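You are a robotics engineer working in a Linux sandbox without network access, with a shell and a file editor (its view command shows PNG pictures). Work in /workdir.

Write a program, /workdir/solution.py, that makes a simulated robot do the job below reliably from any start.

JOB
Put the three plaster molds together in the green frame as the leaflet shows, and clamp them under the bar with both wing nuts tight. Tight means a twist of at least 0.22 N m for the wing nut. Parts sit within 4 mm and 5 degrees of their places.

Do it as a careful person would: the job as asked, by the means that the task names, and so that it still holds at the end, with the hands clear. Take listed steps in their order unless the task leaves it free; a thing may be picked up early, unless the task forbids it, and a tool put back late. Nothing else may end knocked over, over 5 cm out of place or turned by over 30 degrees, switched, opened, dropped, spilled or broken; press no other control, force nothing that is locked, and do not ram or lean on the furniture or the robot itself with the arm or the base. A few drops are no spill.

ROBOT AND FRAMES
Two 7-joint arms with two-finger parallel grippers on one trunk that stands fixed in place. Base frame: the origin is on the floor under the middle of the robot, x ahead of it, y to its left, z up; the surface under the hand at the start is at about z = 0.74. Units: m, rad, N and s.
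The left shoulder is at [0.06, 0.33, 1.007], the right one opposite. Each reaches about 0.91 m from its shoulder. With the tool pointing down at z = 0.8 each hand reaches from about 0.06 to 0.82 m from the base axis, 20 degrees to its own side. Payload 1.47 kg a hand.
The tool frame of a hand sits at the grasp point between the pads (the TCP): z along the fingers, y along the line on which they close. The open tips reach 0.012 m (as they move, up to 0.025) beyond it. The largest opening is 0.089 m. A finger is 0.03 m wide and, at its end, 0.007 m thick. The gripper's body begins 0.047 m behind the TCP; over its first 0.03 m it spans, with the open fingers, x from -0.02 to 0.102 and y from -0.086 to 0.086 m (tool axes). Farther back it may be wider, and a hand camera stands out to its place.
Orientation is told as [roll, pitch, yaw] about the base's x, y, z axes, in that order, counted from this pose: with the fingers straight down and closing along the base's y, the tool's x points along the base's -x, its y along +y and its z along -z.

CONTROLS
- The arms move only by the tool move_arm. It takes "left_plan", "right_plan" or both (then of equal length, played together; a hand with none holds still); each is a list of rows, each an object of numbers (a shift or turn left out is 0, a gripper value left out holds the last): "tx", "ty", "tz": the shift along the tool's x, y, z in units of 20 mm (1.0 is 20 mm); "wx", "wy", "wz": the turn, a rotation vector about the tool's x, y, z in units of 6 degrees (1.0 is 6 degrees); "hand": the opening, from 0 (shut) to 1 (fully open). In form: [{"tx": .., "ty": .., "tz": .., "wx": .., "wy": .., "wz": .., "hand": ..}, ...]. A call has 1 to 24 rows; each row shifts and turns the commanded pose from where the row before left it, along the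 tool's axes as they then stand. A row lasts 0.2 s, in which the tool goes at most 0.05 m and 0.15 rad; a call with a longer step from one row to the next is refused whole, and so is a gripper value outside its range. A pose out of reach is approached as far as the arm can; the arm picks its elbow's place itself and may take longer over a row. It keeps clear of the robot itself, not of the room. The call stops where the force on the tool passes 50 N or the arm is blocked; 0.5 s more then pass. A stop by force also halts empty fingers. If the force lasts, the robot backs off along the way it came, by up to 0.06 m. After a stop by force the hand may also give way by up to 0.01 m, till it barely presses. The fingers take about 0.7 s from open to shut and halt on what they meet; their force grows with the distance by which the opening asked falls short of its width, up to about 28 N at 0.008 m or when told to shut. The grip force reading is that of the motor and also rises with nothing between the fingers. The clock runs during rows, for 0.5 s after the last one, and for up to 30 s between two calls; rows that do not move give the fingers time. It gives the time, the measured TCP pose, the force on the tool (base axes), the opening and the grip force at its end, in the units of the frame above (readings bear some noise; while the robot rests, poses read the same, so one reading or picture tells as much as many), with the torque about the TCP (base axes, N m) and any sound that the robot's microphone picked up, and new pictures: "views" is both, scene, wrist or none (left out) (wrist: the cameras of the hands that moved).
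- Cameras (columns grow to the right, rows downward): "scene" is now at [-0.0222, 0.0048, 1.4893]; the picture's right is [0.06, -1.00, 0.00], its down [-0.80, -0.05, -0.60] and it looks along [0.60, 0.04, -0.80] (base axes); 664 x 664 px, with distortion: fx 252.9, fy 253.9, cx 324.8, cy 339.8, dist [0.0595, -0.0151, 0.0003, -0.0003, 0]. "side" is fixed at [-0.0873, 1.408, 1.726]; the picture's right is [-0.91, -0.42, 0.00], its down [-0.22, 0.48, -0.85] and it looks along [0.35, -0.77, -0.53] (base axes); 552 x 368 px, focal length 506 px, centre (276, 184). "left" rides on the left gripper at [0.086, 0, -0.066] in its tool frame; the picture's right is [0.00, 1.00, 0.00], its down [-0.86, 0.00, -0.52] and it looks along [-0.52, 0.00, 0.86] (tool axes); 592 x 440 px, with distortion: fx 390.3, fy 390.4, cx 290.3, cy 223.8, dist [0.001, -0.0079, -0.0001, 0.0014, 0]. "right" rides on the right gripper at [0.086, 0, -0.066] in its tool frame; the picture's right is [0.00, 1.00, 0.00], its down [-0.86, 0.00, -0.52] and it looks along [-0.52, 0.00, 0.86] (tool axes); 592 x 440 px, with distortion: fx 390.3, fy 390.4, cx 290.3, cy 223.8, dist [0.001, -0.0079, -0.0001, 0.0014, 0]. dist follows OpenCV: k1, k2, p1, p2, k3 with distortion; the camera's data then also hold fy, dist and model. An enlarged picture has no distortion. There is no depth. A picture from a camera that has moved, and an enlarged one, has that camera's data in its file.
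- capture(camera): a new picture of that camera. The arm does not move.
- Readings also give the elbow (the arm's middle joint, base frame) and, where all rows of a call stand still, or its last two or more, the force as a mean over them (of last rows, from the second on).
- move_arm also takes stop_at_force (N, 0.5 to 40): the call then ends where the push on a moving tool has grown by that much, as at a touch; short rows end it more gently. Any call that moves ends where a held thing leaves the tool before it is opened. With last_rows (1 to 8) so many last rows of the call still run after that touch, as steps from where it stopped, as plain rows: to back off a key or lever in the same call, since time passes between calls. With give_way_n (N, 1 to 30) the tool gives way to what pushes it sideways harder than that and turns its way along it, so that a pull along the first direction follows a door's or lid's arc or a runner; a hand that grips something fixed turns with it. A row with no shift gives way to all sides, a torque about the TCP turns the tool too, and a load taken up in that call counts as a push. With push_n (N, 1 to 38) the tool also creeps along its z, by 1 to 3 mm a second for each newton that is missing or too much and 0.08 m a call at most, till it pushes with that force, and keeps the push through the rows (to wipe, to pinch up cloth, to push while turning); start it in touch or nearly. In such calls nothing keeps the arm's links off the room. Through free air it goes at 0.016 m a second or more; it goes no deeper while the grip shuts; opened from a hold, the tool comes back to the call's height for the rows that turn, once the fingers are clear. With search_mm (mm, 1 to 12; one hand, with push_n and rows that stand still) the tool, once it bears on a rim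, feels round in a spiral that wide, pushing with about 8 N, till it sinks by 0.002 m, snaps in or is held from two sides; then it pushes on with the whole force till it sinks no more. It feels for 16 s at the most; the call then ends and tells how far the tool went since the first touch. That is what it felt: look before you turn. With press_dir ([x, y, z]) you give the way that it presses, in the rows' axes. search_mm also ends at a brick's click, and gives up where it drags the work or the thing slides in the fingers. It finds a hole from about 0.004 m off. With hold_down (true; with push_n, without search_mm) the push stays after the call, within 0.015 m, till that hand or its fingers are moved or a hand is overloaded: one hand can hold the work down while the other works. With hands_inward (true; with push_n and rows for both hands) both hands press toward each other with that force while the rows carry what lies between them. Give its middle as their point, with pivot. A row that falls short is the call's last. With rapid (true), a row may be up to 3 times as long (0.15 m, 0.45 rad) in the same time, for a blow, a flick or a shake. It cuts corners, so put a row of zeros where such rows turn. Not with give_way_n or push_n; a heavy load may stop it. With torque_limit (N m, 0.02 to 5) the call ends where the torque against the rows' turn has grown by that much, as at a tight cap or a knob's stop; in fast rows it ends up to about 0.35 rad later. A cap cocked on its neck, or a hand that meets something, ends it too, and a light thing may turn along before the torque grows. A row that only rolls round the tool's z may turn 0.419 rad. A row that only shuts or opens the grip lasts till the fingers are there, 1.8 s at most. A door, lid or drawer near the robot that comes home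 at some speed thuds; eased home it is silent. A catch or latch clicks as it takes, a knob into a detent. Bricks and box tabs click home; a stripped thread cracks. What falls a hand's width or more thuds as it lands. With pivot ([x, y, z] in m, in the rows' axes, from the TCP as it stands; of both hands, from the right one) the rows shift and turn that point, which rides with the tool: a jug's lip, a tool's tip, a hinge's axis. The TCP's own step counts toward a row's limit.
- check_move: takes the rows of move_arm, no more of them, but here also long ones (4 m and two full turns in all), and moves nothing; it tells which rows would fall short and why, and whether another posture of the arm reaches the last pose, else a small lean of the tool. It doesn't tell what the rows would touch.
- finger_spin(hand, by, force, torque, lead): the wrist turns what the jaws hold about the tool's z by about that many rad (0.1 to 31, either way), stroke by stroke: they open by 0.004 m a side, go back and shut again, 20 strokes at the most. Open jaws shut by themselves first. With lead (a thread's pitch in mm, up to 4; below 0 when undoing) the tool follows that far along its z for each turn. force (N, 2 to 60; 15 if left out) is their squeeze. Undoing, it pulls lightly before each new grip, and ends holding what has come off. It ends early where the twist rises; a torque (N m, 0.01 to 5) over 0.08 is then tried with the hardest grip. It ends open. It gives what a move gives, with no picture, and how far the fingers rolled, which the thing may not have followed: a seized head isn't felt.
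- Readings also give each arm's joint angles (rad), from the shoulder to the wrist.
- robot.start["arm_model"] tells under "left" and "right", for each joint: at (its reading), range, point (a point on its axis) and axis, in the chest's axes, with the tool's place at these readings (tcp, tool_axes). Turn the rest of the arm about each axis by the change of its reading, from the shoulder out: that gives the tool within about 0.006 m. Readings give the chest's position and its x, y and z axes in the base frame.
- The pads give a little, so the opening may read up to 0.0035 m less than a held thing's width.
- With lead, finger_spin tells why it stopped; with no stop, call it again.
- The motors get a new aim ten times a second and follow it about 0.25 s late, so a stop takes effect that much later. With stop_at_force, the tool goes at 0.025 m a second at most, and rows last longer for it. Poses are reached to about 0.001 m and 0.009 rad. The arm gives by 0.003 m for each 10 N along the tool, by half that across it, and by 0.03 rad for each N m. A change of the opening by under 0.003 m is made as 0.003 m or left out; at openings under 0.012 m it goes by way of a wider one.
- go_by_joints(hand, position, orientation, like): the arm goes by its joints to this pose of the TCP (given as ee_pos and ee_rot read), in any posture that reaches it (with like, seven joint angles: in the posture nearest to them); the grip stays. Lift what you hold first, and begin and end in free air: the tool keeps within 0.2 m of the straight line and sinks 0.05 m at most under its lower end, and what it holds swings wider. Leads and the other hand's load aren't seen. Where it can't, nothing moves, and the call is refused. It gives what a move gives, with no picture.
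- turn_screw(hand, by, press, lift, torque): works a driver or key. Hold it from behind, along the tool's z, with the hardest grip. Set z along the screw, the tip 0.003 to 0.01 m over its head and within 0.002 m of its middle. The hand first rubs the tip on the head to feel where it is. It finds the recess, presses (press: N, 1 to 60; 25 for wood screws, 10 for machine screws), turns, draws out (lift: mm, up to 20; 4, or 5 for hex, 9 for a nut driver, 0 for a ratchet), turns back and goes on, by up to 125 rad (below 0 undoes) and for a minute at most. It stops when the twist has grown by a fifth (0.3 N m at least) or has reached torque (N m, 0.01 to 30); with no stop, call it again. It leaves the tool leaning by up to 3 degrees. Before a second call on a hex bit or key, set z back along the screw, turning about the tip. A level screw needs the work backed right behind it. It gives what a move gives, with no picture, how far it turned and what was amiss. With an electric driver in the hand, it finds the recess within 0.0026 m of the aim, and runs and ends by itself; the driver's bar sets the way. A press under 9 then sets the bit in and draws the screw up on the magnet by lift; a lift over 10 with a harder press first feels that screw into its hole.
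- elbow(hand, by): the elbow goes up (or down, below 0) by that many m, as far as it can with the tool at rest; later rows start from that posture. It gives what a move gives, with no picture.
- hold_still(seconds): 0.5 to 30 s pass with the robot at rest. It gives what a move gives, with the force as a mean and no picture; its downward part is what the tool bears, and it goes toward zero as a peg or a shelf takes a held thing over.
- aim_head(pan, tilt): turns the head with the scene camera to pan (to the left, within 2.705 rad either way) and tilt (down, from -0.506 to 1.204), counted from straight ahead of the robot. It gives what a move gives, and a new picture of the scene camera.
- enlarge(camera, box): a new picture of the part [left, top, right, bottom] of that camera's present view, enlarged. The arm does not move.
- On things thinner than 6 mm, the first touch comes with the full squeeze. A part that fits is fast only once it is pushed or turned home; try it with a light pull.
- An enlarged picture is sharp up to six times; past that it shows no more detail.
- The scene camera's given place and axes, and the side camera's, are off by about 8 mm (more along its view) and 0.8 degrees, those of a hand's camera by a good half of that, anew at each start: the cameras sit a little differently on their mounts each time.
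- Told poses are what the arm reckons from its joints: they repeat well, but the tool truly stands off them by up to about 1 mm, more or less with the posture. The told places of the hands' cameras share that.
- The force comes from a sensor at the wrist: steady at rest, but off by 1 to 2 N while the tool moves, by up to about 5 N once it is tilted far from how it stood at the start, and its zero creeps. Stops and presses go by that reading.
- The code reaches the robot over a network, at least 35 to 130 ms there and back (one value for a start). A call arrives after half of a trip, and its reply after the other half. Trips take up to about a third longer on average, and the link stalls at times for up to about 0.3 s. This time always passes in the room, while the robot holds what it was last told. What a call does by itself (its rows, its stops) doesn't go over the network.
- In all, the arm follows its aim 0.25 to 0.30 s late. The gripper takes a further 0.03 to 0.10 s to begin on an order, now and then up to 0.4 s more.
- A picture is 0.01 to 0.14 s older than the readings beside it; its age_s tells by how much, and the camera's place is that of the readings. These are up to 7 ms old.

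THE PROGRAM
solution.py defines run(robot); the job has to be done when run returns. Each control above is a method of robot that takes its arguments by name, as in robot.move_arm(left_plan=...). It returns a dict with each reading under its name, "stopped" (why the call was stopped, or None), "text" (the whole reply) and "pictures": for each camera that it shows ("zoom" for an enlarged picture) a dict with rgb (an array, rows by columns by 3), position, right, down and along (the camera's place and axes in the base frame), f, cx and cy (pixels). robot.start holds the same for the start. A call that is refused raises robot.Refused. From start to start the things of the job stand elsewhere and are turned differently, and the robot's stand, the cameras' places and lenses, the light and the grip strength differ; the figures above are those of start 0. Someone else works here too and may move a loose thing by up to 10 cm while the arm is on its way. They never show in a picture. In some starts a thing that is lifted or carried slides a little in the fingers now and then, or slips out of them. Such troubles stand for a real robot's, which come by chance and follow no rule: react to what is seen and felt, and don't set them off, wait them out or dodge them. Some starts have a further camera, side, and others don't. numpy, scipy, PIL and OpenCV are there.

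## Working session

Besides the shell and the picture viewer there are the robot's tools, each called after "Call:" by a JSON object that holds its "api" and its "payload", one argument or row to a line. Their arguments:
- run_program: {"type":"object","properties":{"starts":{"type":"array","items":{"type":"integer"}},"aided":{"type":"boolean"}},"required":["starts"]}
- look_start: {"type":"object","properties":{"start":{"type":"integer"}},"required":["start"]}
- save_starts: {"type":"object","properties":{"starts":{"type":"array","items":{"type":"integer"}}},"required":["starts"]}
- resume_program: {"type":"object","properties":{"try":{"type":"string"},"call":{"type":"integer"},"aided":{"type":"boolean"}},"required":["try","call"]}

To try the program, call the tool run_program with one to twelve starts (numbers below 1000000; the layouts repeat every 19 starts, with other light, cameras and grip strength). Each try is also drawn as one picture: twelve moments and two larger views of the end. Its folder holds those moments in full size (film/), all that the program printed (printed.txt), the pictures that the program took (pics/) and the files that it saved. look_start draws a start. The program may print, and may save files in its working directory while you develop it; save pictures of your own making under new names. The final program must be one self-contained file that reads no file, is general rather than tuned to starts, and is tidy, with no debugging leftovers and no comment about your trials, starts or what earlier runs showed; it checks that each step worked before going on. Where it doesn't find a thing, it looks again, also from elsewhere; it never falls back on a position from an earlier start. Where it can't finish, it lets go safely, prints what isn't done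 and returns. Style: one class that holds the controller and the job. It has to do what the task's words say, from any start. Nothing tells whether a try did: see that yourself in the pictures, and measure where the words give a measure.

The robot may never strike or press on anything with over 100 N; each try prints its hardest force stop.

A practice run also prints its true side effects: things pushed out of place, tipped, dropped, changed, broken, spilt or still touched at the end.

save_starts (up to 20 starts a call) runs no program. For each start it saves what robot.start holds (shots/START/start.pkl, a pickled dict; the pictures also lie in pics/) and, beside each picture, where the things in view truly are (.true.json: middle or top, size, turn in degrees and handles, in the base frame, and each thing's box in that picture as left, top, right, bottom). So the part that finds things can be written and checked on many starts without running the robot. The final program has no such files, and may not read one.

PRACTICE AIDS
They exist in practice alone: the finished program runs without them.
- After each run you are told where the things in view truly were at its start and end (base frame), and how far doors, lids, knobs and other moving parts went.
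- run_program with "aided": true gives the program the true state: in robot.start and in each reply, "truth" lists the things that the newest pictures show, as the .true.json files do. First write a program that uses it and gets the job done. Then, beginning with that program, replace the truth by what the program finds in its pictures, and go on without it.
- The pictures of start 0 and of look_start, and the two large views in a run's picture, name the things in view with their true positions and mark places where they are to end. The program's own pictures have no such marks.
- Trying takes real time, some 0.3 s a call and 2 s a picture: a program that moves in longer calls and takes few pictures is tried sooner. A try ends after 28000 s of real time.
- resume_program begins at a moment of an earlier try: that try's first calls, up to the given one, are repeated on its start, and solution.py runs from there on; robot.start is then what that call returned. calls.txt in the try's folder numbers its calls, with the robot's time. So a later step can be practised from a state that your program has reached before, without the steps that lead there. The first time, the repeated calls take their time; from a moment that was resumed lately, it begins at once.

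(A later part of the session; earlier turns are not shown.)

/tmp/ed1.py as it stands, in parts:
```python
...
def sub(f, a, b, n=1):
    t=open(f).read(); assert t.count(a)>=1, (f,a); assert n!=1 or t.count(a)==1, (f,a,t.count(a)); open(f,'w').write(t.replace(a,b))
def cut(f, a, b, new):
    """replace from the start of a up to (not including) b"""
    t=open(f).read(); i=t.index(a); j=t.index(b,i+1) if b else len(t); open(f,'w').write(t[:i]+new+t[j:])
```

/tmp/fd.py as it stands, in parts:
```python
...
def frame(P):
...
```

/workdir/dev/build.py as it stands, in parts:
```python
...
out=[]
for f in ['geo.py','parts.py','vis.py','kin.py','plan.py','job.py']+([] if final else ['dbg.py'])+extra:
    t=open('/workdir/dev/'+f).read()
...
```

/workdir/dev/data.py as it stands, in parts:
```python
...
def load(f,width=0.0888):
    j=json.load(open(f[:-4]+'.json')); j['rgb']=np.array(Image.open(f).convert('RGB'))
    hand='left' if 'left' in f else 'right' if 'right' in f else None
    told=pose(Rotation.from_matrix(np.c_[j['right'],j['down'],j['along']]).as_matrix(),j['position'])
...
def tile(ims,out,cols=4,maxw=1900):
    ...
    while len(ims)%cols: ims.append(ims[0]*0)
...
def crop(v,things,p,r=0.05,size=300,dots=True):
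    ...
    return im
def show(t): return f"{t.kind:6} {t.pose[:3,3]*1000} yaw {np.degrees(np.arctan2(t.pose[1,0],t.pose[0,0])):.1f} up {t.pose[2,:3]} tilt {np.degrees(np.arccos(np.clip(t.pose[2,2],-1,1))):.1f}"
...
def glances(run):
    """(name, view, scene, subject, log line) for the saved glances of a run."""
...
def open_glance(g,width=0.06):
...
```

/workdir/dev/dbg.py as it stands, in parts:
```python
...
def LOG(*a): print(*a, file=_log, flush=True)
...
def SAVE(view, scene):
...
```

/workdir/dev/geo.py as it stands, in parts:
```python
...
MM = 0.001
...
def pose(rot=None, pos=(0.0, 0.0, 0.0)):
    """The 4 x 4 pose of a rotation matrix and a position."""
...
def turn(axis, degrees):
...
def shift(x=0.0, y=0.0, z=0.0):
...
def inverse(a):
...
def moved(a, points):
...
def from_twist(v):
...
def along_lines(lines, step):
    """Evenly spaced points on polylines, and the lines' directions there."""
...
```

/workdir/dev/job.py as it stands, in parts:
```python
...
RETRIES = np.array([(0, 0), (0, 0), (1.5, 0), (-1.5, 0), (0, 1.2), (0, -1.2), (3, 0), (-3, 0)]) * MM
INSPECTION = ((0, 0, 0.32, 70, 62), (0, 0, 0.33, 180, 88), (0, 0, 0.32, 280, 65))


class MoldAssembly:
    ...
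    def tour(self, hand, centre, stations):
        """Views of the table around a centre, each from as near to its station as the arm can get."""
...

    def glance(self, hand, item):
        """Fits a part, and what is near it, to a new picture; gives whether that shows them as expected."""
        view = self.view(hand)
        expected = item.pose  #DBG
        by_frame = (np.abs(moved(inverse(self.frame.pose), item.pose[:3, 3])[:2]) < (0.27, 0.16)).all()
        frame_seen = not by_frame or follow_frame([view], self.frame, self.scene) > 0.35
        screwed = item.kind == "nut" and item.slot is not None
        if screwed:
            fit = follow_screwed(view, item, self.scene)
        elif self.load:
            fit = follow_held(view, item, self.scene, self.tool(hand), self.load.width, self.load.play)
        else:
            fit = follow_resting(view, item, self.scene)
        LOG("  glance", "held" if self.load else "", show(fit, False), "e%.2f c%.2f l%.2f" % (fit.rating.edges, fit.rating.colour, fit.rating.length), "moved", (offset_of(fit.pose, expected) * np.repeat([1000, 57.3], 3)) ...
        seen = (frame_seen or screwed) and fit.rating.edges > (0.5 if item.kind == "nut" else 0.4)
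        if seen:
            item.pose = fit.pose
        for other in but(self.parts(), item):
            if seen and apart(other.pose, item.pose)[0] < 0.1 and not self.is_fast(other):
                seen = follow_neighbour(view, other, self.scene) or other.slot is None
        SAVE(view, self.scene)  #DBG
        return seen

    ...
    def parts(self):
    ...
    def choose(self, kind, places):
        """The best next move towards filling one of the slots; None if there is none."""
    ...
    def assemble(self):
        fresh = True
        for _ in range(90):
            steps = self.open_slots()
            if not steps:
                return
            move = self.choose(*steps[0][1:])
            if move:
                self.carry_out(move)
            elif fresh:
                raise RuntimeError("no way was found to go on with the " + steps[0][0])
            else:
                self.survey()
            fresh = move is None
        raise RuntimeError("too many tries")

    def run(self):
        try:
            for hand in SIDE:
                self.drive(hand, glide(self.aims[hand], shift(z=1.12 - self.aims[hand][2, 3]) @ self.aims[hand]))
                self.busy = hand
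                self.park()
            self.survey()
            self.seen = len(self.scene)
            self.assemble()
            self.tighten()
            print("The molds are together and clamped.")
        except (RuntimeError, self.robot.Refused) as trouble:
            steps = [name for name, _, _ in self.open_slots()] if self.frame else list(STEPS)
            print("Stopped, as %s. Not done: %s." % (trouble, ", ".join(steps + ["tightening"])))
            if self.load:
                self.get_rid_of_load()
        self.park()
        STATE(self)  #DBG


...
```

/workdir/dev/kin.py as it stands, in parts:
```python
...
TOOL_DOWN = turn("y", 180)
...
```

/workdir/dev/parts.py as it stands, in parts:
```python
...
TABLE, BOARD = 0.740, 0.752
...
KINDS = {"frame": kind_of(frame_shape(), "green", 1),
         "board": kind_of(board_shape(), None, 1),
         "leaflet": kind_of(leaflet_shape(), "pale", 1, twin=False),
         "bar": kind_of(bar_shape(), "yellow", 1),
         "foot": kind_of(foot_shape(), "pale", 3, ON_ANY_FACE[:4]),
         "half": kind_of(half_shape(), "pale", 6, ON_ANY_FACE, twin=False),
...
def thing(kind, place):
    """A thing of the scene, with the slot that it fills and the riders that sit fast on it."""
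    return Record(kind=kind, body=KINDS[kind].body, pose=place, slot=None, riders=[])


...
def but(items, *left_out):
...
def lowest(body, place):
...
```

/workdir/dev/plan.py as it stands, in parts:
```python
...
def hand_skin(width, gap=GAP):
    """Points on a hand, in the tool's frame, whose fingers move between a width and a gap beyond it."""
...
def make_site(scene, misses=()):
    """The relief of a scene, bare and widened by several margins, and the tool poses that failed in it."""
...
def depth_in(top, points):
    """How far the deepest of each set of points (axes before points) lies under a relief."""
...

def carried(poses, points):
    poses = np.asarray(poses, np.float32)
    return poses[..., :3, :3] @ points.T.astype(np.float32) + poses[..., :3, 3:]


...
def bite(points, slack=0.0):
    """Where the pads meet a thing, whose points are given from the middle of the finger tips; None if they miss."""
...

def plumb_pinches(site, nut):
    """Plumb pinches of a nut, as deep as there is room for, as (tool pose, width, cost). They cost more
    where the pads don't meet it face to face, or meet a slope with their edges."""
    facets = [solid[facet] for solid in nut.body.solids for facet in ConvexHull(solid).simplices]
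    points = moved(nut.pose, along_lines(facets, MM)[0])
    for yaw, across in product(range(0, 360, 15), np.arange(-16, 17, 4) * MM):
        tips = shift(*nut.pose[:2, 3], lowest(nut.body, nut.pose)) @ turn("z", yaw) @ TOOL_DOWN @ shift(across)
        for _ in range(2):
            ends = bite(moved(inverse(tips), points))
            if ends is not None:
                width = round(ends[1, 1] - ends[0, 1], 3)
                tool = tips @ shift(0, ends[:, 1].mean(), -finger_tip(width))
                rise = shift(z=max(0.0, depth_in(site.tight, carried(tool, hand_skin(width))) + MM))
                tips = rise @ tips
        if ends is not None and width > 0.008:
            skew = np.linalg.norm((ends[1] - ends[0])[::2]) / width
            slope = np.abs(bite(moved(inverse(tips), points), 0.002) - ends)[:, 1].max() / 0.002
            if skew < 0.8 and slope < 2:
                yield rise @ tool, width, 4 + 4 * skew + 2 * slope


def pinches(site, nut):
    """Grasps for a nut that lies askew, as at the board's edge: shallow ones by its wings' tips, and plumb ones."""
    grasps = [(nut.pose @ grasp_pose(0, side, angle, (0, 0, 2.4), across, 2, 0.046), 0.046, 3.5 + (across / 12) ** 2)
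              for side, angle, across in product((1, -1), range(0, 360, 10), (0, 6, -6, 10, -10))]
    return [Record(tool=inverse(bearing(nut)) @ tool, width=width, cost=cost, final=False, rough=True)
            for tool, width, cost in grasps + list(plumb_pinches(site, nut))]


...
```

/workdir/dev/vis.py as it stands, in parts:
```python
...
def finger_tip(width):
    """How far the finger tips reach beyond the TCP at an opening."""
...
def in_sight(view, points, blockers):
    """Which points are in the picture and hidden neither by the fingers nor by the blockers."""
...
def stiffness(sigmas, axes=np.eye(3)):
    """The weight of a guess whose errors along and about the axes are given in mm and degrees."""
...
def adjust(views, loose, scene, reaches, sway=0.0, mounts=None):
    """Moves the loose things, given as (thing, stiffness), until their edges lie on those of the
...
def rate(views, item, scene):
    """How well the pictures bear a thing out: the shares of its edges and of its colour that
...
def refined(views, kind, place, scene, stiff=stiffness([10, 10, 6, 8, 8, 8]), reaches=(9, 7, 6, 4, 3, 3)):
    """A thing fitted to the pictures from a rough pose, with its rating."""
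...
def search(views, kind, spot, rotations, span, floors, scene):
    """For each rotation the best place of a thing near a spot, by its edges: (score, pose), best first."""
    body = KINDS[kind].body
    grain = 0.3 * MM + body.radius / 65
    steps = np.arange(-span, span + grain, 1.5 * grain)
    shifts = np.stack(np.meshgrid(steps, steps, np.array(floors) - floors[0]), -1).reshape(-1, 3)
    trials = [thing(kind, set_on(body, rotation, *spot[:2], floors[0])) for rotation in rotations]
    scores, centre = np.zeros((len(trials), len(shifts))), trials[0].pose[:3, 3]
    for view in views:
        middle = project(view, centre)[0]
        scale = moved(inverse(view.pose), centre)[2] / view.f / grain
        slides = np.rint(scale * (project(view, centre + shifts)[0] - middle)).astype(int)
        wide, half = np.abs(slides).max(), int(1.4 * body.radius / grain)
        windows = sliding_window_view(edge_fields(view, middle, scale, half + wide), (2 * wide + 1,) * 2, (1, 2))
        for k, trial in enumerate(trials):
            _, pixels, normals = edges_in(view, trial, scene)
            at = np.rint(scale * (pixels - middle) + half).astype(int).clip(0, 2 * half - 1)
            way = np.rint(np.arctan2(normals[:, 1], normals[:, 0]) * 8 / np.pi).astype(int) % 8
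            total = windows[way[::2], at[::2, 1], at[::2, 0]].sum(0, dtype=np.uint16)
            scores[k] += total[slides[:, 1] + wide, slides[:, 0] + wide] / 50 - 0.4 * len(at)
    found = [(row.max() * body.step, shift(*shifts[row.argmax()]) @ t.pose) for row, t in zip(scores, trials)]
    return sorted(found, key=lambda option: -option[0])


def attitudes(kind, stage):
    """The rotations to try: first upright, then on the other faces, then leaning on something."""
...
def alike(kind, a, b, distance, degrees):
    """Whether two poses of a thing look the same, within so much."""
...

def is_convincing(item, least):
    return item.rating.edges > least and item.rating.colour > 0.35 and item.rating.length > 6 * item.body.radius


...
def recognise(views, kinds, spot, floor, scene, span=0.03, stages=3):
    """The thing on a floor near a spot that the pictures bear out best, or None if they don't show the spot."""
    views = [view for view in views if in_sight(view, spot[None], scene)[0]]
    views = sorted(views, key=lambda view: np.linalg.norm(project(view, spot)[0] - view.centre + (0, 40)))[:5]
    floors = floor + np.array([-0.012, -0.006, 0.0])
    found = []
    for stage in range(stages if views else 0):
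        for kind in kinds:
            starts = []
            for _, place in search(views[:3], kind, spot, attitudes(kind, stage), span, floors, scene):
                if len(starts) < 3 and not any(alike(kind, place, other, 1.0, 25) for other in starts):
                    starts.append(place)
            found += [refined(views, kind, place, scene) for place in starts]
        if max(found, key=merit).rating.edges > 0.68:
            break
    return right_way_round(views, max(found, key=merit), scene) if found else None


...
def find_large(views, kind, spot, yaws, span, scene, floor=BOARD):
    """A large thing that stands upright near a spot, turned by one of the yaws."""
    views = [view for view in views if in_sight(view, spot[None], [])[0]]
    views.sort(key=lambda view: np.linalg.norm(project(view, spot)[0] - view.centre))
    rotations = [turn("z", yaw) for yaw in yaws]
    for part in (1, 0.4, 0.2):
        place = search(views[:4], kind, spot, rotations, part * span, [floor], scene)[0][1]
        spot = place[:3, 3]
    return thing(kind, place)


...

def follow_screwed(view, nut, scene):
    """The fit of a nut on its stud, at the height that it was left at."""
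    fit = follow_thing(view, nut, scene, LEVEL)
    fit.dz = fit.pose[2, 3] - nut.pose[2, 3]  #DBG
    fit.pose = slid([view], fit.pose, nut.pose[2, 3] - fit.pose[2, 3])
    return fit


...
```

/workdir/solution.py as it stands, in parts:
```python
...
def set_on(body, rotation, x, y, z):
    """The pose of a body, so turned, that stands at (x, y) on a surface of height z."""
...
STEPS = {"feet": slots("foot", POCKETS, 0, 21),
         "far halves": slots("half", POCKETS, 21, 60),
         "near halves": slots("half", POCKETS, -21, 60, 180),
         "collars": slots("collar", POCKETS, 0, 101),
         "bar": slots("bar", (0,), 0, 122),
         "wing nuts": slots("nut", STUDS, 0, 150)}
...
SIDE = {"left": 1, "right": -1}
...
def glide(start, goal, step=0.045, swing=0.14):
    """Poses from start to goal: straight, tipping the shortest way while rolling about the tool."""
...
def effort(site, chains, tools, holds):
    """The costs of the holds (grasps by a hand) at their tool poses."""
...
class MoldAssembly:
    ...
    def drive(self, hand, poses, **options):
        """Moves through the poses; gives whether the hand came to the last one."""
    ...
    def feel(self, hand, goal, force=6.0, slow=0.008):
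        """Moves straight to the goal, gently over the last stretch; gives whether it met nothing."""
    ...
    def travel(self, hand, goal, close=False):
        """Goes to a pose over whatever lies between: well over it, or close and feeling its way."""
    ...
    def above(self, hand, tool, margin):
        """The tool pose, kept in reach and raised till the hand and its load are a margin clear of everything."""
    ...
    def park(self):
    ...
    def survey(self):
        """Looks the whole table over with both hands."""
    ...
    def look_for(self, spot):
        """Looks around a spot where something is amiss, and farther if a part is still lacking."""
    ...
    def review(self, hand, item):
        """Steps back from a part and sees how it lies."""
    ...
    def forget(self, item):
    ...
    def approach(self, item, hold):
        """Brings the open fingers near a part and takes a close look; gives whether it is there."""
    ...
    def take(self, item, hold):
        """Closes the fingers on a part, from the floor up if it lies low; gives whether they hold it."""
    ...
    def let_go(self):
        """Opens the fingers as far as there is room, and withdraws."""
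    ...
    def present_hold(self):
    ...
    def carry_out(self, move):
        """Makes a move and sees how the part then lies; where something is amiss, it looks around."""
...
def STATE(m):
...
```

View /tmp/m2.png

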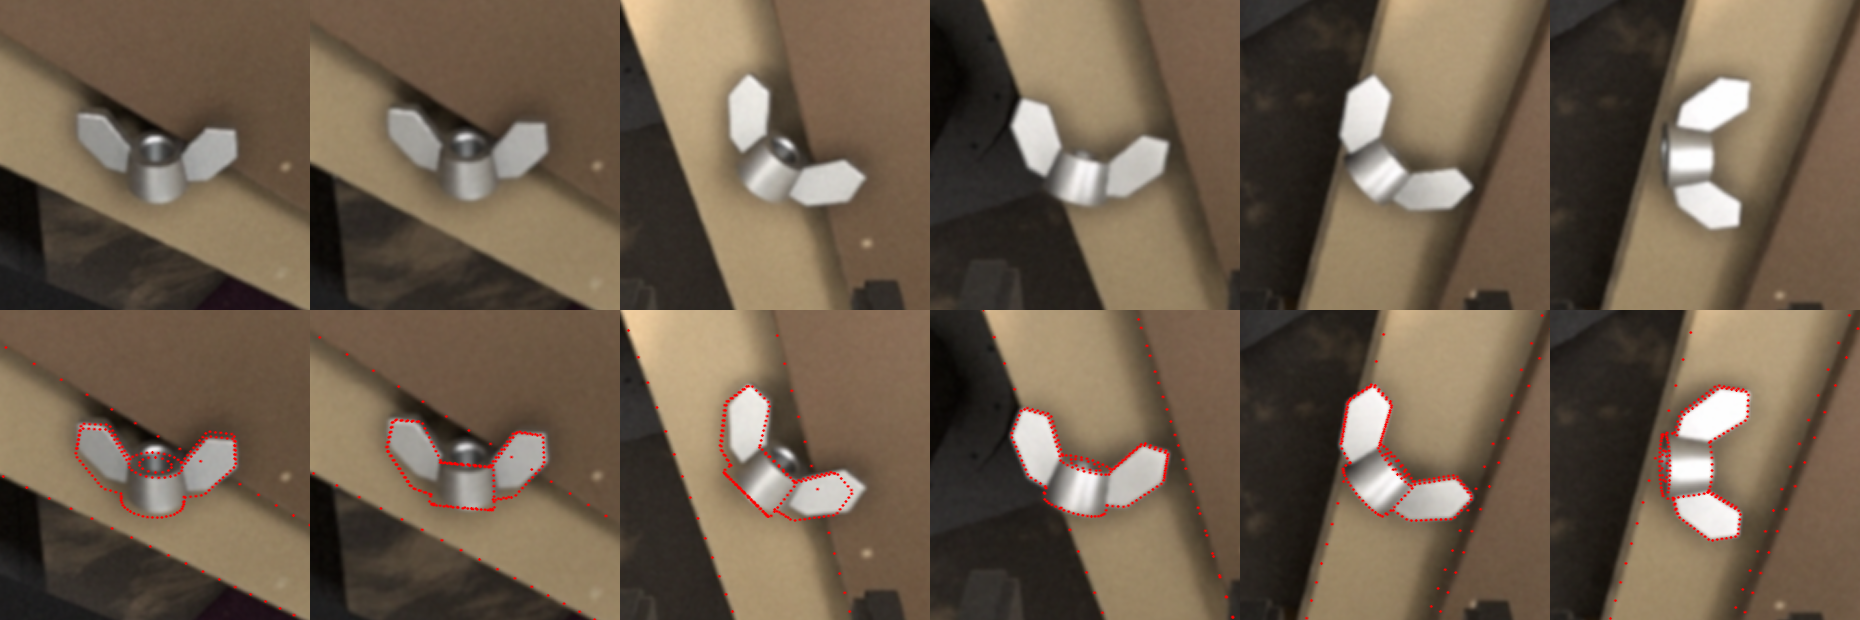

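```bash
cd /workdir/dev && cat > /tmp/w4.py <<'E'
from data import *
from plan import *
ims=[]
for run,ns in (('022_start47',(44,45,56)),('022_start44',(64,65,66)),('022_start48',(52,53,55,57))):
    G=glances('/workdir/runs/'+run)
    got=[open_glance(G['g%03d'%n],0.06) for n in ns]
    views=[g[0] for g in got]; _,sc,nut=got[-1]; others=but(sc,nut)
    print(run,show(nut),[np.round(v.pose[:3,2],2) for v in views])
    for vs in (views,views[:1],views[-1:]):
        t0=time.time()
        starts=[shift(*nut.pose[:3,3])@turn('xy',(a,b))@pose(nut.pose[:3,:3]) for a in (-25,0,25) for b in (-25,0,25)]
        fits=[refined(vs,'nut',p,others,stiffness([10,10,10,20,20,20]),(14,12,9,7,5,4,3,3)) for p in starts]
        fits.sort(key=lambda f:-f.rating.edges)
        print('  ',len(vs),[round(f.rating.edges,2) for f in fits],show(fits[0]),'%.1f'%(time.time()-t0))
        if len(vs)>1: best=fits[0]
    t0=time.time(); r=recognise(views,['nut'],nut.pose[:3,3],BOARD,others,0.012,4); print('   rec',show(r),'%.1f'%(time.time()-t0))
    site=make_site(others); print('   depth',depth_in(site.top,carried(best.pose,best.body.points)))
    for v in views[:3]: ims.append(crop(v,others+[best],best.pose[:3,3],0.04,300))
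tile(ims,'/tmp/m2.png',6)
E
./py /tmp/w4.py
```

```text
022_start47 nut    [274.85  65.13 749.48] yaw 119.7 up [-0.18  0.91 -0.38] tilt 112.6 [array([-0.38, -0.51, -0.77]), array([-0.38, -0.51, -0.77]), array([-0.13, -0.49, -0.86])]
   3 [np.float64(0.59), np.float64(0.57), np.float64(0.55), np.float64(0.54), np.float64(0.54), np.float64(0.53), np.float64(0.47), np.float64(0.45), np.float64(0.39)] nut    [275.72  65.71 751.76] yaw 126.2 up [-0.32  0.86 -0.39] tilt 113.0 0.6
   1 [np.float64(0.62), np.float64(0.62), np.float64(0.61), np.float64(0.55), np.float64(0.55), np.float64(0.51), np.float64(0.47), np.float64(0.44), np.float64(0.42)] nut    [275.35  63.72 750.3 ] yaw 122.9 up [-0.09  0.78 -0.62] tilt 128.2 0.3
   1 [np.float64(0.67), np.float64(0.64), np.float64(0.62), np.float64(0.6), np.float64(0.58), np.float64(0.52), np.float64(0.5), np.float64(0.5), np.float64(0.42)] nut    [277.01  64.   746.06] yaw 125.6 up [-0.33  0.94  0.05] tilt 87.2 0.3
   rec nut    [276.92  64.79 749.24] yaw 127.1 up [-0.19  0.98 -0.06] tilt 93.2 4.9
   depth 0.0014492273
022_start44 nut    [ 319.07 -345.82  751.51] yaw -163.5 up [-0.09  0.98  0.18] tilt 79.4 [array([-0.  , -0.52, -0.86]), array([ 0.36,  0.37, -0.86]), array([-0.25, -0.45, -0.86])]
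   3 [np.float64(0.71), np.float64(0.65), np.float64(0.59), np.float64(0.52), np.float64(0.5), np.float64(0.48), np.float64(0.46), np.float64(0.44), np.float64(0.39)] nut    [ 319.98 -344.76  753.21] yaw -163.2 up [-0.12  0.96  0.24] tilt 75.9 0.7
   1 [np.float64(0.67), np.float64(0.63), np.float64(0.62), np.float64(0.59), np.float64(0.54), np.float64(0.54), np.float64(0.5), np.float64(0.47), np.float64(0.42)] nut    [ 320.2  -347.09  749.45] yaw -162.7 up [-0.1   0.97  0.2 ] tilt 78.5 0.2
   1 [np.float64(0.69), np.float64(0.64), np.float64(0.62), np.float64(0.57), np.float64(0.57), np.float64(0.54), np.float64(0.49), np.float64(0.43), np.float64(0.39)] nut    [ 318.81 -346.06  749.96] yaw -163.3 up [-0.1   0.96  0.27] tilt 74.3 0.2
   rec nut    [ 319.91 -344.15  753.12] yaw 19.3 up [ 0.06 -0.91  0.41] tilt 65.6 4.8
   depth -0.00020641088
022_start48 nut    [ 341.58 -165.27  755.68] yaw 170.2 up [-0.29  0.56 -0.78] tilt 140.8 [array([ 0.01, -0.61, -0.79]), array([ 0.13, -0.5 , -0.86]), array([-0.05, -0.88, -0.47]), array([ 0.12, -0.54, -0.83])]
   4 [np.float64(0.69), np.float64(0.63), np.float64(0.52), np.float64(0.47), np.float64(0.47), np.float64(0.46), np.float64(0.41), np.float64(0.4), np.float64(0.39)] nut    [ 341.14 -162.61  758.6 ] yaw -178.6 up [-0.4   0.5  -0.77] tilt 140.2 0.9
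   1 [np.float64(0.74), np.float64(0.73), np.float64(0.69), np.float64(0.62), np.float64(0.57), np.float64(0.45), np.float64(0.45), np.float64(0.45), np.float64(0.39)] nut    [ 340.46 -165.65  751.93] yaw 168.7 up [-0.16  0.64 -0.75] tilt 138.5 0.2
   1 [np.float64(0.77), np.float64(0.69), np.float64(0.68), np.float64(0.57), np.float64(0.57), np.float64(0.54), np.float64(0.51), np.float64(0.47), np.float64(0.38)] nut    [ 341.68 -164.92  756.35] yaw 172.6 up [-0.34  0.53 -0.77] tilt 140.7 0.2
   rec nut    [ 341.14 -162.74  758.45] yaw -176.9 up [-0.42  0.48 -0.77] tilt 140.3 3.9
   depth -0.0010074377
```

View /tmp/m2.png

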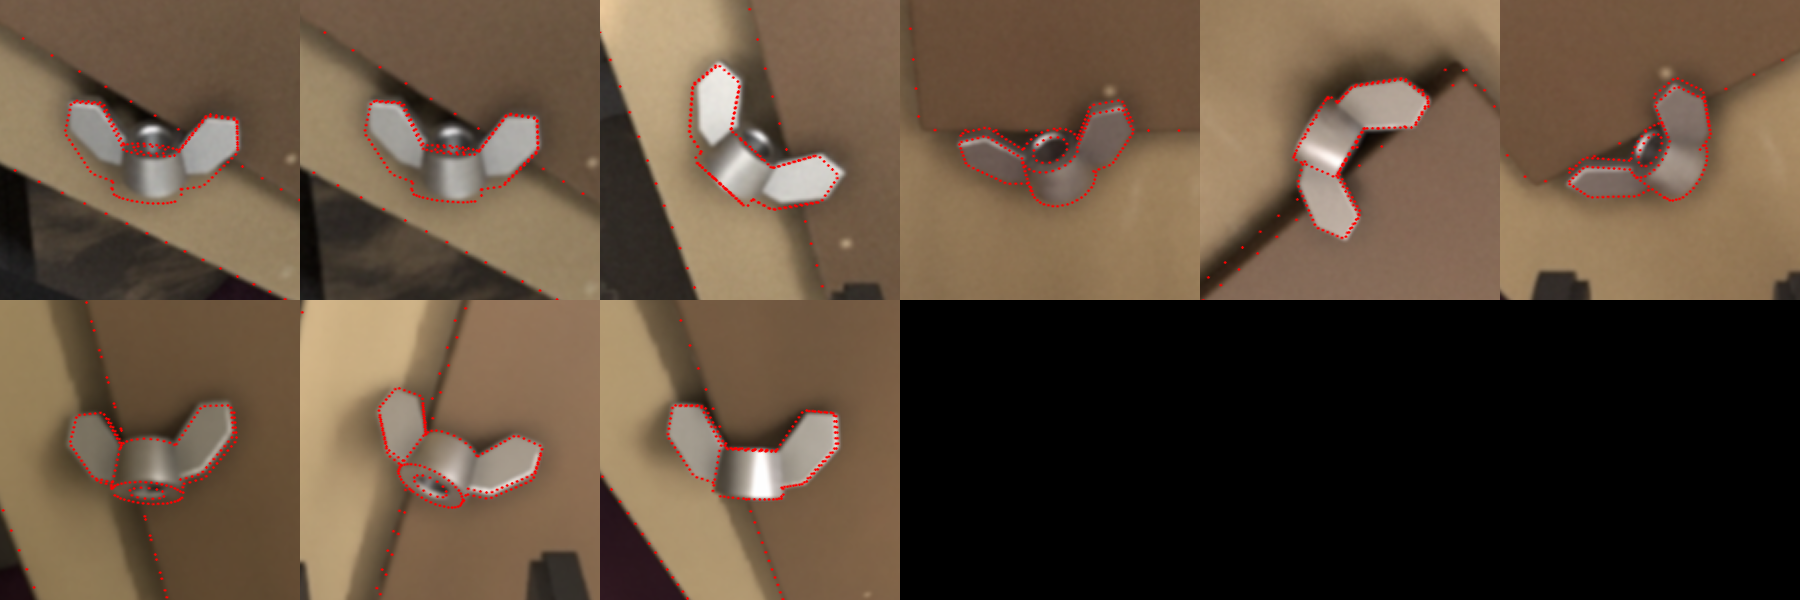

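```bash
cd /workdir/dev && cat > /tmp/w5.py <<'E'
from data import *
from plan import *
ims=[]
def study(views,nut,others,sway):
    around=[Rotation.from_rotvec(np.radians(v)).as_matrix() for v in product(range(-45,46,15),repeat=3) if np.linalg.norm(v)<50]
    floors=np.arange(-0.014,0.002,0.001)+BOARD
    found=search(views,'nut',nut.pose[:3,3],[pose(r@nut.pose[:3,:3]) for r in around],0.007,floors,others)
    starts=[]
    for s,place in found:
        if len(starts)<8 and not any(alike('nut',place,o,1.0,18) for o in starts): starts.append(place)
    fits=[]
    for p in starts:
        vs=[Record(**vars(v)) for v in views]; it=thing('nut',p)
        adjust(vs,[(it,stiffness([5,5,5,12,12,12]))],others,(9,7,6,5,4,3,3),sway); it.rating=rate(vs,it,others); it.vs=vs; fits.append(it)
    return sorted(fits,key=lambda f:-f.rating.edges)
for run,ns in (('022_start47',(44,45,56)),('022_start44',(64,65,66)),('022_start48',(52,55,57))):
    G=glances('/workdir/runs/'+run)
    got=[open_glance(G['g%03d'%n],0.06) for n in ns]
    views=[g[0] for g in got]; _,sc,nut=got[-1]; others=but(sc,nut)
    print(run,show(nut))
    for sway in (0,0.5):
        t0=time.time(); fits=study(views,nut,others,sway)
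        print('  ',[float(round(f.rating.edges,2)) for f in fits],show(fits[0]),'%.1f'%(time.time()-t0))
    best=fits[0]
    site=make_site(others); print('   depth',depth_in(site.top,carried(best.pose,best.body.points)))
    for v in best.vs[1:3]: ims.append(crop(v,others+[best],best.pose[:3,3],0.035,300))
tile(ims,'/tmp/m2.png',6)
E
./py /tmp/w5.py
```

```text
022_start47 nut    [274.85  65.13 749.48] yaw 119.7 up [-0.18  0.91 -0.38] tilt 112.6
   [0.64, 0.56, 0.56, 0.52, 0.51, 0.51, 0.51, 0.49] nut    [277.59  65.35 749.09] yaw 128.4 up [-0.36  0.92  0.13] tilt 82.6 1.0
   [0.66, 0.61, 0.56, 0.55, 0.54, 0.54, 0.52, 0.52] nut    [277.58  65.23 748.82] yaw 128.1 up [-0.37  0.92  0.12] tilt 83.2 1.0
   depth 0.0018735528
022_start44 nut    [ 319.07 -345.82  751.51] yaw -163.5 up [-0.09  0.98  0.18] tilt 79.4
   [0.69, 0.63, 0.59, 0.56, 0.55, 0.55, 0.52, 0.48] nut    [ 320.   -344.82  753.33] yaw -163.0 up [-0.11  0.97  0.23] tilt 76.9 1.0
   [0.69, 0.66, 0.59, 0.57, 0.53, 0.53, 0.53, 0.51] nut    [ 319.93 -345.03  752.91] yaw -163.4 up [-0.1   0.97  0.22] tilt 77.4 1.0
   depth -0.000109255314
022_start48 nut    [ 341.58 -165.27  755.68] yaw 170.2 up [-0.29  0.56 -0.78] tilt 140.8
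   [0.68, 0.6, 0.55, 0.54, 0.54, 0.53, 0.47, 0.44] nut    [ 341.25 -162.86  758.53] yaw 178.0 up [-0.38  0.49 -0.78] tilt 141.4 1.0
   [0.74, 0.7, 0.68, 0.6, 0.59, 0.59, 0.55, 0.54] nut    [ 341.06 -163.66  757.4 ] yaw 172.9 up [-0.34  0.53 -0.78] tilt 141.1 0.9
   depth -0.00026005507
```

View /tmp/m2.png

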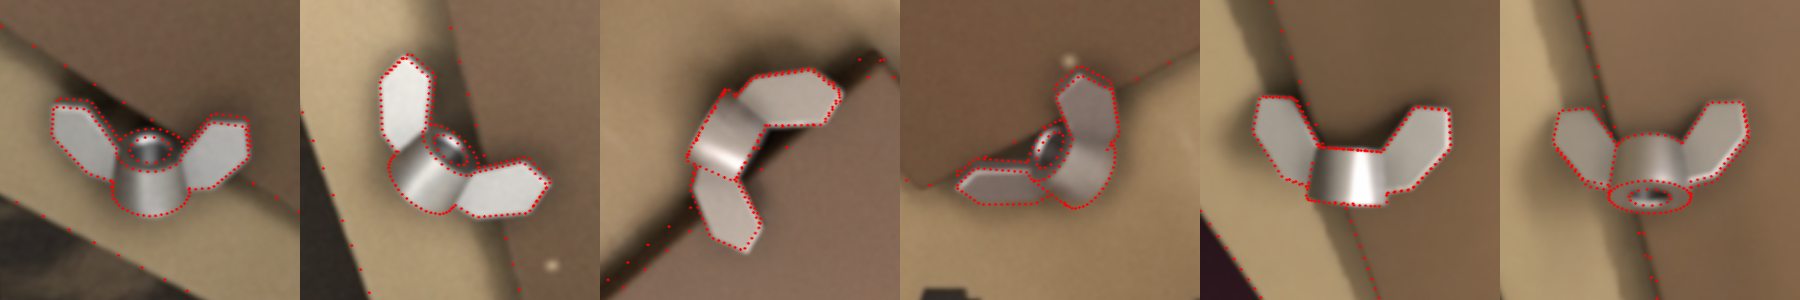

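```bash
cd /workdir/dev && cat build.py dbg.py lg; cp -r /workdir/dev/{geo,parts,vis,kin,plan,job}.py bak2/ ; cat > /tmp/e31.py <<'E'
exec(open('/tmp/ed1.py').read())
cut('plan.py','def plumb_pinches(site, nut):','def pinches(site, nut):','''def plumb_pinches(site, nut):
    """Plumb pinches of a nut, as deep as there is room for, as (tool pose, width, cost). They cost more
    where the pads don't meet it face to face, meet a slope with their edges, or hold only its top."""
    facets = [solid[facet] for solid in nut.body.solids for facet in ConvexHull(solid).simplices]
    points = moved(nut.pose, along_lines(facets, MM)[0])
    for yaw, across in product(range(0, 360, 15), np.arange(-16, 17, 4) * MM):
        tips = shift(*nut.pose[:2, 3], lowest(nut.body, nut.pose)) @ turn("z", yaw) @ TOOL_DOWN @ shift(across)
        for _ in range(3):
            ends = bite(moved(inverse(tips), points))
            if ends is None:
                break
            width = round(ends[1, 1] - ends[0, 1], 3)
            tool = tips @ shift(0, ends[:, 1].mean(), -finger_tip(width))
            depth = depth_in(site.tight, carried(tool, hand_skin(width)))
            if depth > -0.9 * MM:
                tips = shift(z=depth + MM) @ tips
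                continue
            skew = np.linalg.norm((ends[1] - ends[0])[::2]) / max(width, MM)
            slope = np.abs(bite(moved(inverse(tips), points), 0.004) - ends)[:, 1].max() / 0.004
            shallow = max(0.0, (tips[2, 3] - nut.pose[2, 3]) / 0.002 + 1)
            if width > 0.008 and skew < 0.8 and slope < 1.6:
                yield tool, width, 4 + 4 * skew + 2 * slope + shallow
            break


''')
sub('plan.py','''def carried(poses, points):''','''def lies_by_a_step(site, item):
    """Whether the ground under a thing, or right beside it, is uneven."""
    under = moved(item.pose, 1.15 * item.body.points) * (1, 1, 0)
    return np.ptp(depth_in(site.top, under[..., None])) > 2 * MM


def carried(poses, points):''')
sub('vis.py','''def follow_screwed(view, nut, scene):
    """The fit of a nut on its stud, at the height that it was left at."""
''','''def fit_askew(views, nut, scene):
    """The fit of a nut to close views from several sides, whichever way it leans."""
    turns = [from_twist(np.r_[0, 0, 0, np.radians(angles)]) for angles in product(range(-45, 46, 15), repeat=3)
             if np.linalg.norm(angles) < 50]
    floors, others = lowest(nut.body, nut.pose) + np.arange(-8, 9) * MM, but(scene, nut)
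    found = search(views, "nut", nut.pose[:3, 3], [way @ pose(nut.pose[:3, :3]) for way in turns], 0.008, floors, others)
    fits = [thing("nut", place) for place in distinct("nut", found, 8, 18)]
    for fit in fits:
        swayed = [Record(**vars(view)) for view in views]
        adjust(swayed, [(fit, stiffness([5, 5, 5, 12, 12, 12]))], others, (9, 7, 6, 5, 4, 3, 3), 0.5)
        fit.rating = rate(swayed, fit, others)
    return max(fits, key=merit)


def follow_level(view, nut, scene):
    """The fit of a nut whose height and tilt are known."""
''')
sub('vis.py','''            starts = []
            for _, place in search(views[:3], kind, spot, attitudes(kind, stage), span, floors, scene):
                if len(starts) < 3 and not any(alike(kind, place, other, 1.0, 25) for other in starts):
                    starts.append(place)
            found += [refined(views, kind, place, scene) for place in starts]
''','''            places = search(views[:3], kind, spot, attitudes(kind, stage), span, floors, scene)
            found += [refined(views, kind, place, scene) for place in distinct(kind, places, 3, 25)]
''')
sub('vis.py','''def is_convincing(item, least):''','''def distinct(kind, places, count, degrees):
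    """The first so many of the places that differ in attitude."""
    kept = []
    for place in places:
        if len(kept) < count and not any(alike(kind, place, other, 1.0, degrees) for other in kept):
            kept.append(place)
    return kept


def is_convincing(item, least):''')
sub('vis.py','''by its edges: (score, pose), best first."""''','''by its edges; best first."""''')
sub('vis.py','''    found = [(row.max() * body.step, shift(*shifts[row.argmax()]) @ t.pose) for row, t in zip(scores, trials)]
    return sorted(found, key=lambda option: -option[0])
''','''    return [shift(*shifts[scores[k].argmax()]) @ trials[k].pose for k in np.argsort(-scores.max(1), kind="stable")]
''')
sub('vis.py','part * span, [floor], scene)[0][1]','part * span, [floor], scene)[0]')
sub('parts.py','''    """A thing of the scene, with the slot that it fills and the riders that sit fast on it."""
    return Record(kind=kind, body=KINDS[kind].body, pose=place, slot=None, riders=[])''','''    """A thing of the scene, with the slot that it fills, the riders that sit fast on it, and the pose
    that a close study last gave."""
    return Record(kind=kind, body=KINDS[kind].body, pose=place, slot=None, riders=[], studied=None)''')
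sub('job.py','''(0, 0, 0.32, 280, 65))
''','''(0, 0, 0.32, 280, 65))
CLOSE_UP = ((0, 0, 0.16, 60, 59), (0, 0, 0.16, 180, 59), (0, 0, 0.16, 300, 59))
''')
sub('job.py','''        if screwed:
            fit = follow_screwed(view, item, self.scene)
''','''        if screwed or item.pose is item.studied:
            fit = follow_level(view, item, self.scene)
''')
sub('job.py','''    def glance(self, hand, item):''','''    def study_nuts(self):
        """Looks from several sides at the loose nuts that may be leaning on something."""
        for nut in but(self.parts(), *self.frame.riders):
            if nut.kind == "nut" and nut.pose is not nut.studied and lies_by_a_step(self.site(nut), nut):
                views = self.tour("left" if nut.pose[1, 3] > 0 else "right", nut.pose[:3, 3], CLOSE_UP)
                views = [view for view in views if in_sight(view, nut.pose[None, :3, 3], but(self.scene, nut))[0]]
                fit = fit_askew(views, nut, self.scene) if len(views) > 1 else None
                LOG("STUDY", len(views), show(nut, False), "->", fit and show(fit, False), fit and round(fit.rating.edges, 2), "t", self.reply["t"])  #DBG
                if fit and fit.rating.edges > 0.5:
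                    nut.pose = nut.studied = fit.pose
                for view in views: LOG("  glance", "study", show(nut, False), "e0 c0 l0"); SAVE(view, self.scene)  #DBG

    def glance(self, hand, item):''')
sub('job.py','''            move = self.choose(*steps[0][1:])
''','''            _, kind, places = steps[0]
            if kind == "nut":
                self.study_nuts()
            move = self.choose(kind, places)
''')
sub('job.py','''        except (RuntimeError, self.robot.Refused) as trouble:
''','''        except Exception as trouble:
            import traceback; LOG(traceback.format_exc())  #DBG
''')
E
python /tmp/e31.py; grep -n "search(" *.py | grep -v "^t[0-9]"; grep -n "def from_twist" -A4 geo.py; grep -n "def route" -B2 -A26 kin.py
```

```text
import sys,re
final='final' in sys.argv
extra=[a for a in sys.argv[1:] if a.endswith('.py')]
out=[]
for f in ['geo.py','parts.py','vis.py','kin.py','plan.py','job.py']+([] if final else ['dbg.py'])+extra:
    t=open('/workdir/dev/'+f).read()
    t=re.sub(r'^from (geo|kin|vis|parts|plan|job) import \*\n','',t,flags=re.M)
    if final: t=re.sub(r'^.*#DBG\n','',t,flags=re.M)
    out.append(t.strip('\n'))
open('/workdir/solution.py','w').write('\n\n\n'.join(out)+'\n')
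_log = open("log.txt", "w")
_n = [0]
def LOG(*a): print(*a, file=_log, flush=True)
def show(t, rated=True):
    r = getattr(t, "rating", None) if rated else None
    return "%s %s yaw %.1f tilt %.1f" % (t.kind, (t.pose[:3, 3] * 1000).round(1).tolist(), heading(t.pose), np.degrees(np.arccos(np.clip(t.pose[2, 2], -1, 1)))) + (" R%.2f/%.2f/%.2f" % (r.edges, r.colour, r.length) if r else "")
def SAVE(view, scene):
    import pickle
    _n[0] += 1
    im = np.clip(view.image, 0, 255).astype(np.uint8).copy()
    for t in scene:
        for u in edges_in(view, t, scene)[1]:
            cv2.circle(im, (int(u[0] * 16), int(u[1] * 16)), 12, (255, 0, 0), -1, cv2.LINE_AA, 4)
    cv2.imwrite("g%03d.jpg" % _n[0], im[..., ::-1], [1, 88])
    pickle.dump((view.told, view.pose, view.fingers[0].pose, [(t.kind, t.pose) for t in scene]), open("g%03d.pkl" % _n[0], "wb"))
    LOG("  saved g%03d" % _n[0])
def STATE(m):
    LOG("END t", m.reply["t"])
    LOG("STATE", repr(({h: x.round(6).tolist() for h, x in m.mounts.items()}, [(t.kind, t.pose.round(6).tolist()) for t in m.scene])))
np.set_printoptions(suppress=True, linewidth=200)
#!/bin/bash
# short form of a run's log
grep -v "^  frame\|^STATE\|^  revise\|^  regrip\|^  twist" $1/log.txt | awk '/glance/{l=$0; next} /saved/{print "  " $2, substr(l,10,140); next} {print substr($0,1,170)}'
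data.py:54:    pics=[(f[:-5]+'.png',json.load(open(f))) for f in glob.glob(run+'/pics/*.json') if re.search(r'_(left|right)\.json',f)]
data.py:61:            line=[x for x in L[max(0,i-4):i] if x.startswith('  glance')][-1]; p=np.array(eval(re.search(r'\[.*?\]',line).group()))/1000
vis.py:292:def search(views, kind, spot, rotations, span, floors, scene):
vis.py:359:            places = search(views[:3], kind, spot, attitudes(kind, stage), span, floors, scene)
vis.py:415:        place = search(views[:4], kind, spot, rotations, part * span, [floor], scene)[0]
vis.py:524:    found = search(views, "nut", nut.pose[:3, 3], [way @ pose(nut.pose[:3, :3]) for way in turns], 0.008, floors, others)
vis_old.py:225:def search(views, kind, spot, rotations, span, floors, scene):
vis_old.py:293:            for _, place in search(views[:3], kind, spot, attitudes(kind, stage), span, floors, scene):
vis_old.py:348:        place = search(views[:4], kind, spot, rotations, part * span, [floor], scene)[0][1]
42:def from_twist(v):
43-    return pose(Rotation.from_rotvec(v[3:]).as_matrix(), v[:3])
44-
45-
46-def to_twist(a):
85-
86-
87:def route(chain, joints, start, goal, step):
88-    """Poses from start to goal as the arm passes them when its joints turn evenly, the elbow up."""
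89-    first, (last, room) = follow(chain, joints[None], start[None], 8)[0], postures(chain, goal[None])
90-
91-    def way(count):
92-        tools = forward(chain, np.linspace(first[0], last[0], count + 1))[0]
93-        errors = np.linspace(offset_of(start, tools[0]), offset_of(goal, tools[-1]), count + 1)
94-        return [nudged(tool, error) for tool, error in zip(tools, errors)]
95-
96-    if room[0] < -0.5:
97-        return [start] + glide(start, goal, step)
98-    marks = way(8)
99-    longest = (np.array([apart(a, b) for a, b in zip(marks, marks[1:])]) / (step, 7.8)).max()
100-    return way(int(8 * longest) + 1)
101-
102-
103-def elbow_sag(chain, joints):
104-    """How much higher the elbow could be with the tool at rest."""
105-    tools, points, _ = forward(chain, joints[None])
106-    return forward(chain, follow(chain, joints[None], tools, 12)[0])[1][0, 3, 2] - points[0, 3, 2]
107-
108-
109-def rows_of(start, poses):
110-    """The rows of move_arm that lead from start through the poses."""
111-    scale = np.repeat([0.02, np.radians(6)], 3)
112-    steps = [to_twist(inverse(a) @ b) / scale for a, b in zip([start] + poses[:-1], poses)]
113-    return [dict(zip(("tx", "ty", "tz", "wx", "wy", "wz"), map(float, step))) for step in steps]
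```

```bash
cd /workdir/dev && cat > edge_test.py <<'E'
class EdgeTest(MoldAssembly):
    def test(self):
        rng = np.random.default_rng(int(abs(self.reply["left_ee_pos"][0]) * 1e4) + int(self.reply["pictures"]["scene"]["rgb"].sum() % 1000))
        for hand in SIDE:
            self.drive(hand, glide(self.aims[hand], shift(z=1.12 - self.aims[hand][2, 3]) @ self.aims[hand]))
            self.busy = hand
            self.park()
        self.survey()
        nuts = sorted([t for t in self.scene if t.kind == "nut"], key=lambda t: not lies_by_a_step(self.site(t), t))
        self.scene = but(self.scene, nuts[1]); self.clutter.append(nuts[1]); KINDS["nut"].count = 1
        self.seen = len(self.scene)
        places = STEPS["wing nuts"][1]
        for case in range(9):
            t0, n = self.reply["t"], 0
            for n in range(12):
                self.study_nuts()
                move = self.choose("nut", places)
                if move is None:
                    LOG("NO MOVE"); self.survey()
                    if n > 2: break
                    continue
                if move.final:
                    if self.approach(move.item, move.hold) and self.take(move.item, move.hold):
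                        break
                    self.review(move.hold.hand, move.item)
                else:
                    self.carry_out(move)
            LOG("CASE", case, "moves", n, "time", round(self.reply["t"] - t0), "ok" if self.load else "FAILED")
            if not self.load:
                return
            hand, nut, site = self.load.hand, self.load.item, self.site(self.load.item)
            self.drive(hand, glide(self.aims[hand], shift(z=0.015) @ self.aims[hand], step=0.005))
            for _ in range(3000):
                d = rng.uniform(-0.007, 0.005)
                l = (rng.uniform(-0.36, 0.36), -0.165 - d, 0) if rng.random() < 0.7 else (rng.choice([-1, 1]) * (0.39 + d), rng.uniform(-0.15, 0.1), 0)
                xy = moved(self.board.pose, np.array(l))[:2]
                target = set_on(nut.body, turn("z", rng.uniform(0, 360)) @ turn("x", rng.uniform(40, 60)), *xy, BOARD + 0.001)
                tool = target @ inverse(self.load.seat)
                if depth_in(site.wide, carried(target, nut.body.points)) < 0.002 and effort(site, self.chains, tool[None], [self.present_hold()])[0] < 5:
                    break
            LOG("EDGE", np.round(l, 3), target[:3, 3].round(3))
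            self.travel(hand, self.above(hand, shift(z=0.025) @ tool, 0.012))
            self.feel(hand, tool, 3.0)
            self.let_go()
            self.forget(nut)
            self.look_for(target[:3, 3])
            self.misses = []


def run(robot):
    m = EdgeTest(robot)
    try:
        m.test()
    finally:
        STATE(m)
E
python build.py edge_test.py && python -c "import ast;ast.parse(open('../solution.py').read())"
```

```text
(no output)
```

Call:
{"api": "run_program", "payload": {
  "starts": [47,48]
}}

```text
start 47: the program ran to its end; ended at 824 s after 351 calls; force stops 1, the hardest at 50 N; side effects: none; picture: runs/023_start47/film.png
truly, at the start (base frame, m): mold foot middle [0.622, 0.39, 0.762], turned 139.0 degrees; mold half middle [0.584, 0.276, 0.785], turned -111.0 degrees; mold half middle [0.551, -0.19, 0.785], turned 90.0 degrees; mold collar middle [0.598, -0.367, 0.759], turned -178.0 degrees; mold foot middle [0.45, 0.385, 0.763], turned -90.0 degrees; mold half middle [0.421, 0.264, 0.785], turned -88.0 degrees; mold half middle [0.316, -0.108, 0.785], turned -41.0 degrees; mold collar middle [0.505, -0.381, 0.752], turned -77.0 degrees; mold foot middle [0.338, 0.434, 0.763], turned -83.0 degrees; mold half middle [0.349, 0.29, 0.785], turned -90.0 degrees; mold half middle [0.351, -0.19, 0.785], turned 90.0 degrees; mold collar middle [0.387, -0.255, 0.764], turned 89.0 degrees; clamp bar middle [0.39, 0.05, 0.761], turned -90.0 degrees; wing nut middle [0.319, 0.201, 0.759], turned -17.0 degrees; wing nut middle [0.279, 0.065, 0.751], turned 129.0 degrees; mold frame middle [0.51, 0.05, 0.821], turned -90.0 degrees
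truly, at the end (base frame, m): mold foot middle [0.622, 0.39, 0.762], turned 139.0 degrees; mold half middle [0.584, 0.276, 0.785], turned -111.0 degrees; mold half middle [0.551, -0.19, 0.785], turned 90.0 degrees; mold collar middle [0.6, -0.368, 0.759], turned 180.0 degrees; mold foot middle [0.45, 0.385, 0.763], turned -90.0 degrees; mold half middle [0.436, 0.283, 0.785], turned 0.0 degrees; mold half middle [0.316, -0.108, 0.785], turned -41.0 degrees; mold collar middle [0.505, -0.381, 0.752], turned -77.0 degrees; mold foot middle [0.338, 0.434, 0.763], turned -83.0 degrees; mold half middle [0.35, 0.325, 0.785], turned -60.0 degrees; mold half middle [0.351, -0.19, 0.785], turned 90.0 degrees; mold collar middle [0.387, -0.255, 0.764], turned 89.0 degrees; clamp bar middle [0.39, 0.05, 0.761], turned -90.0 degrees; wing nut middle [0.319, 0.201, 0.759], turned -17.0 degrees; wing nut middle [0.301, 0.106, 0.763], turned 95.0 degrees

start 48: the program ran to its end; ended at 635 s after 247 calls; force stops 0; side effects: mold nut on the floor; picture: runs/023_start48/film.png
truly, at the start (base frame, m): mold foot middle [0.679, 0.306, 0.76], turned -98.0 degrees; mold half middle [0.586, 0.175, 0.785], turned 37.0 degrees; mold half middle [0.582, -0.279, 0.785], turned -149.0 degrees; mold collar middle [0.615, -0.385, 0.764], turned -90.0 degrees; mold foot middle [0.441, 0.31, 0.763], turned 52.0 degrees; mold half middle [0.483, 0.178, 0.785], turned -64.0 degrees; mold half middle [0.465, -0.285, 0.785], turned 30.0 degrees; mold collar middle [0.39, -0.485, 0.758], turned 9.0 degrees; mold foot middle [0.348, 0.318, 0.763], turned 172.0 degrees; mold half middle [0.377, 0.215, 0.785], turned -167.0 degrees; mold half middle [0.353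, -0.26, 0.785], turned -35.0 degrees; mold collar middle [0.624, -0.482, 0.758], turned 18.0 degrees; clamp bar middle [0.44, -0.05, 0.761], turned -90.0 degrees; wing nut middle [0.364, 0.116, 0.759], turned 132.0 degrees; wing nut middle [0.342, -0.163, 0.757], turned -179.0 degrees; mold board middle [0.5, -0.05, 0.746], turned -90.0 degrees
truly, at the end (base frame, m): mold foot middle [0.68, 0.306, 0.76], turned -98.0 degrees; mold half middle [0.586, 0.175, 0.785], turned 37.0 degrees; mold half middle [0.582, -0.279, 0.785], turned -149.0 degrees; mold collar middle [0.615, -0.385, 0.764], turned -90.0 degrees; mold foot middle [0.441, 0.31, 0.763], turned 52.0 degrees; mold half middle [0.483, 0.178, 0.785], turned -64.0 degrees; mold half middle [0.465, -0.285, 0.785], turned 30.0 degrees; mold collar middle [0.39, -0.485, 0.758], turned 9.0 degrees; mold foot middle [0.348, 0.318, 0.763], turned 172.0 degrees; mold half middle [0.55, 0.264, 0.785], turned 0.0 degrees; mold half middle [0.353, -0.26, 0.785], turned -35.0 degrees; mold collar middle [0.624, -0.482, 0.758], turned 18.0 degrees; clamp bar middle [0.44, -0.05, 0.761], turned -90.0 degrees; wing nut middle [0.364, 0.116, 0.759], turned 132.0 degrees; wing nut middle [0.146, 0.407, 0.011], turned 147.0 degrees
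```

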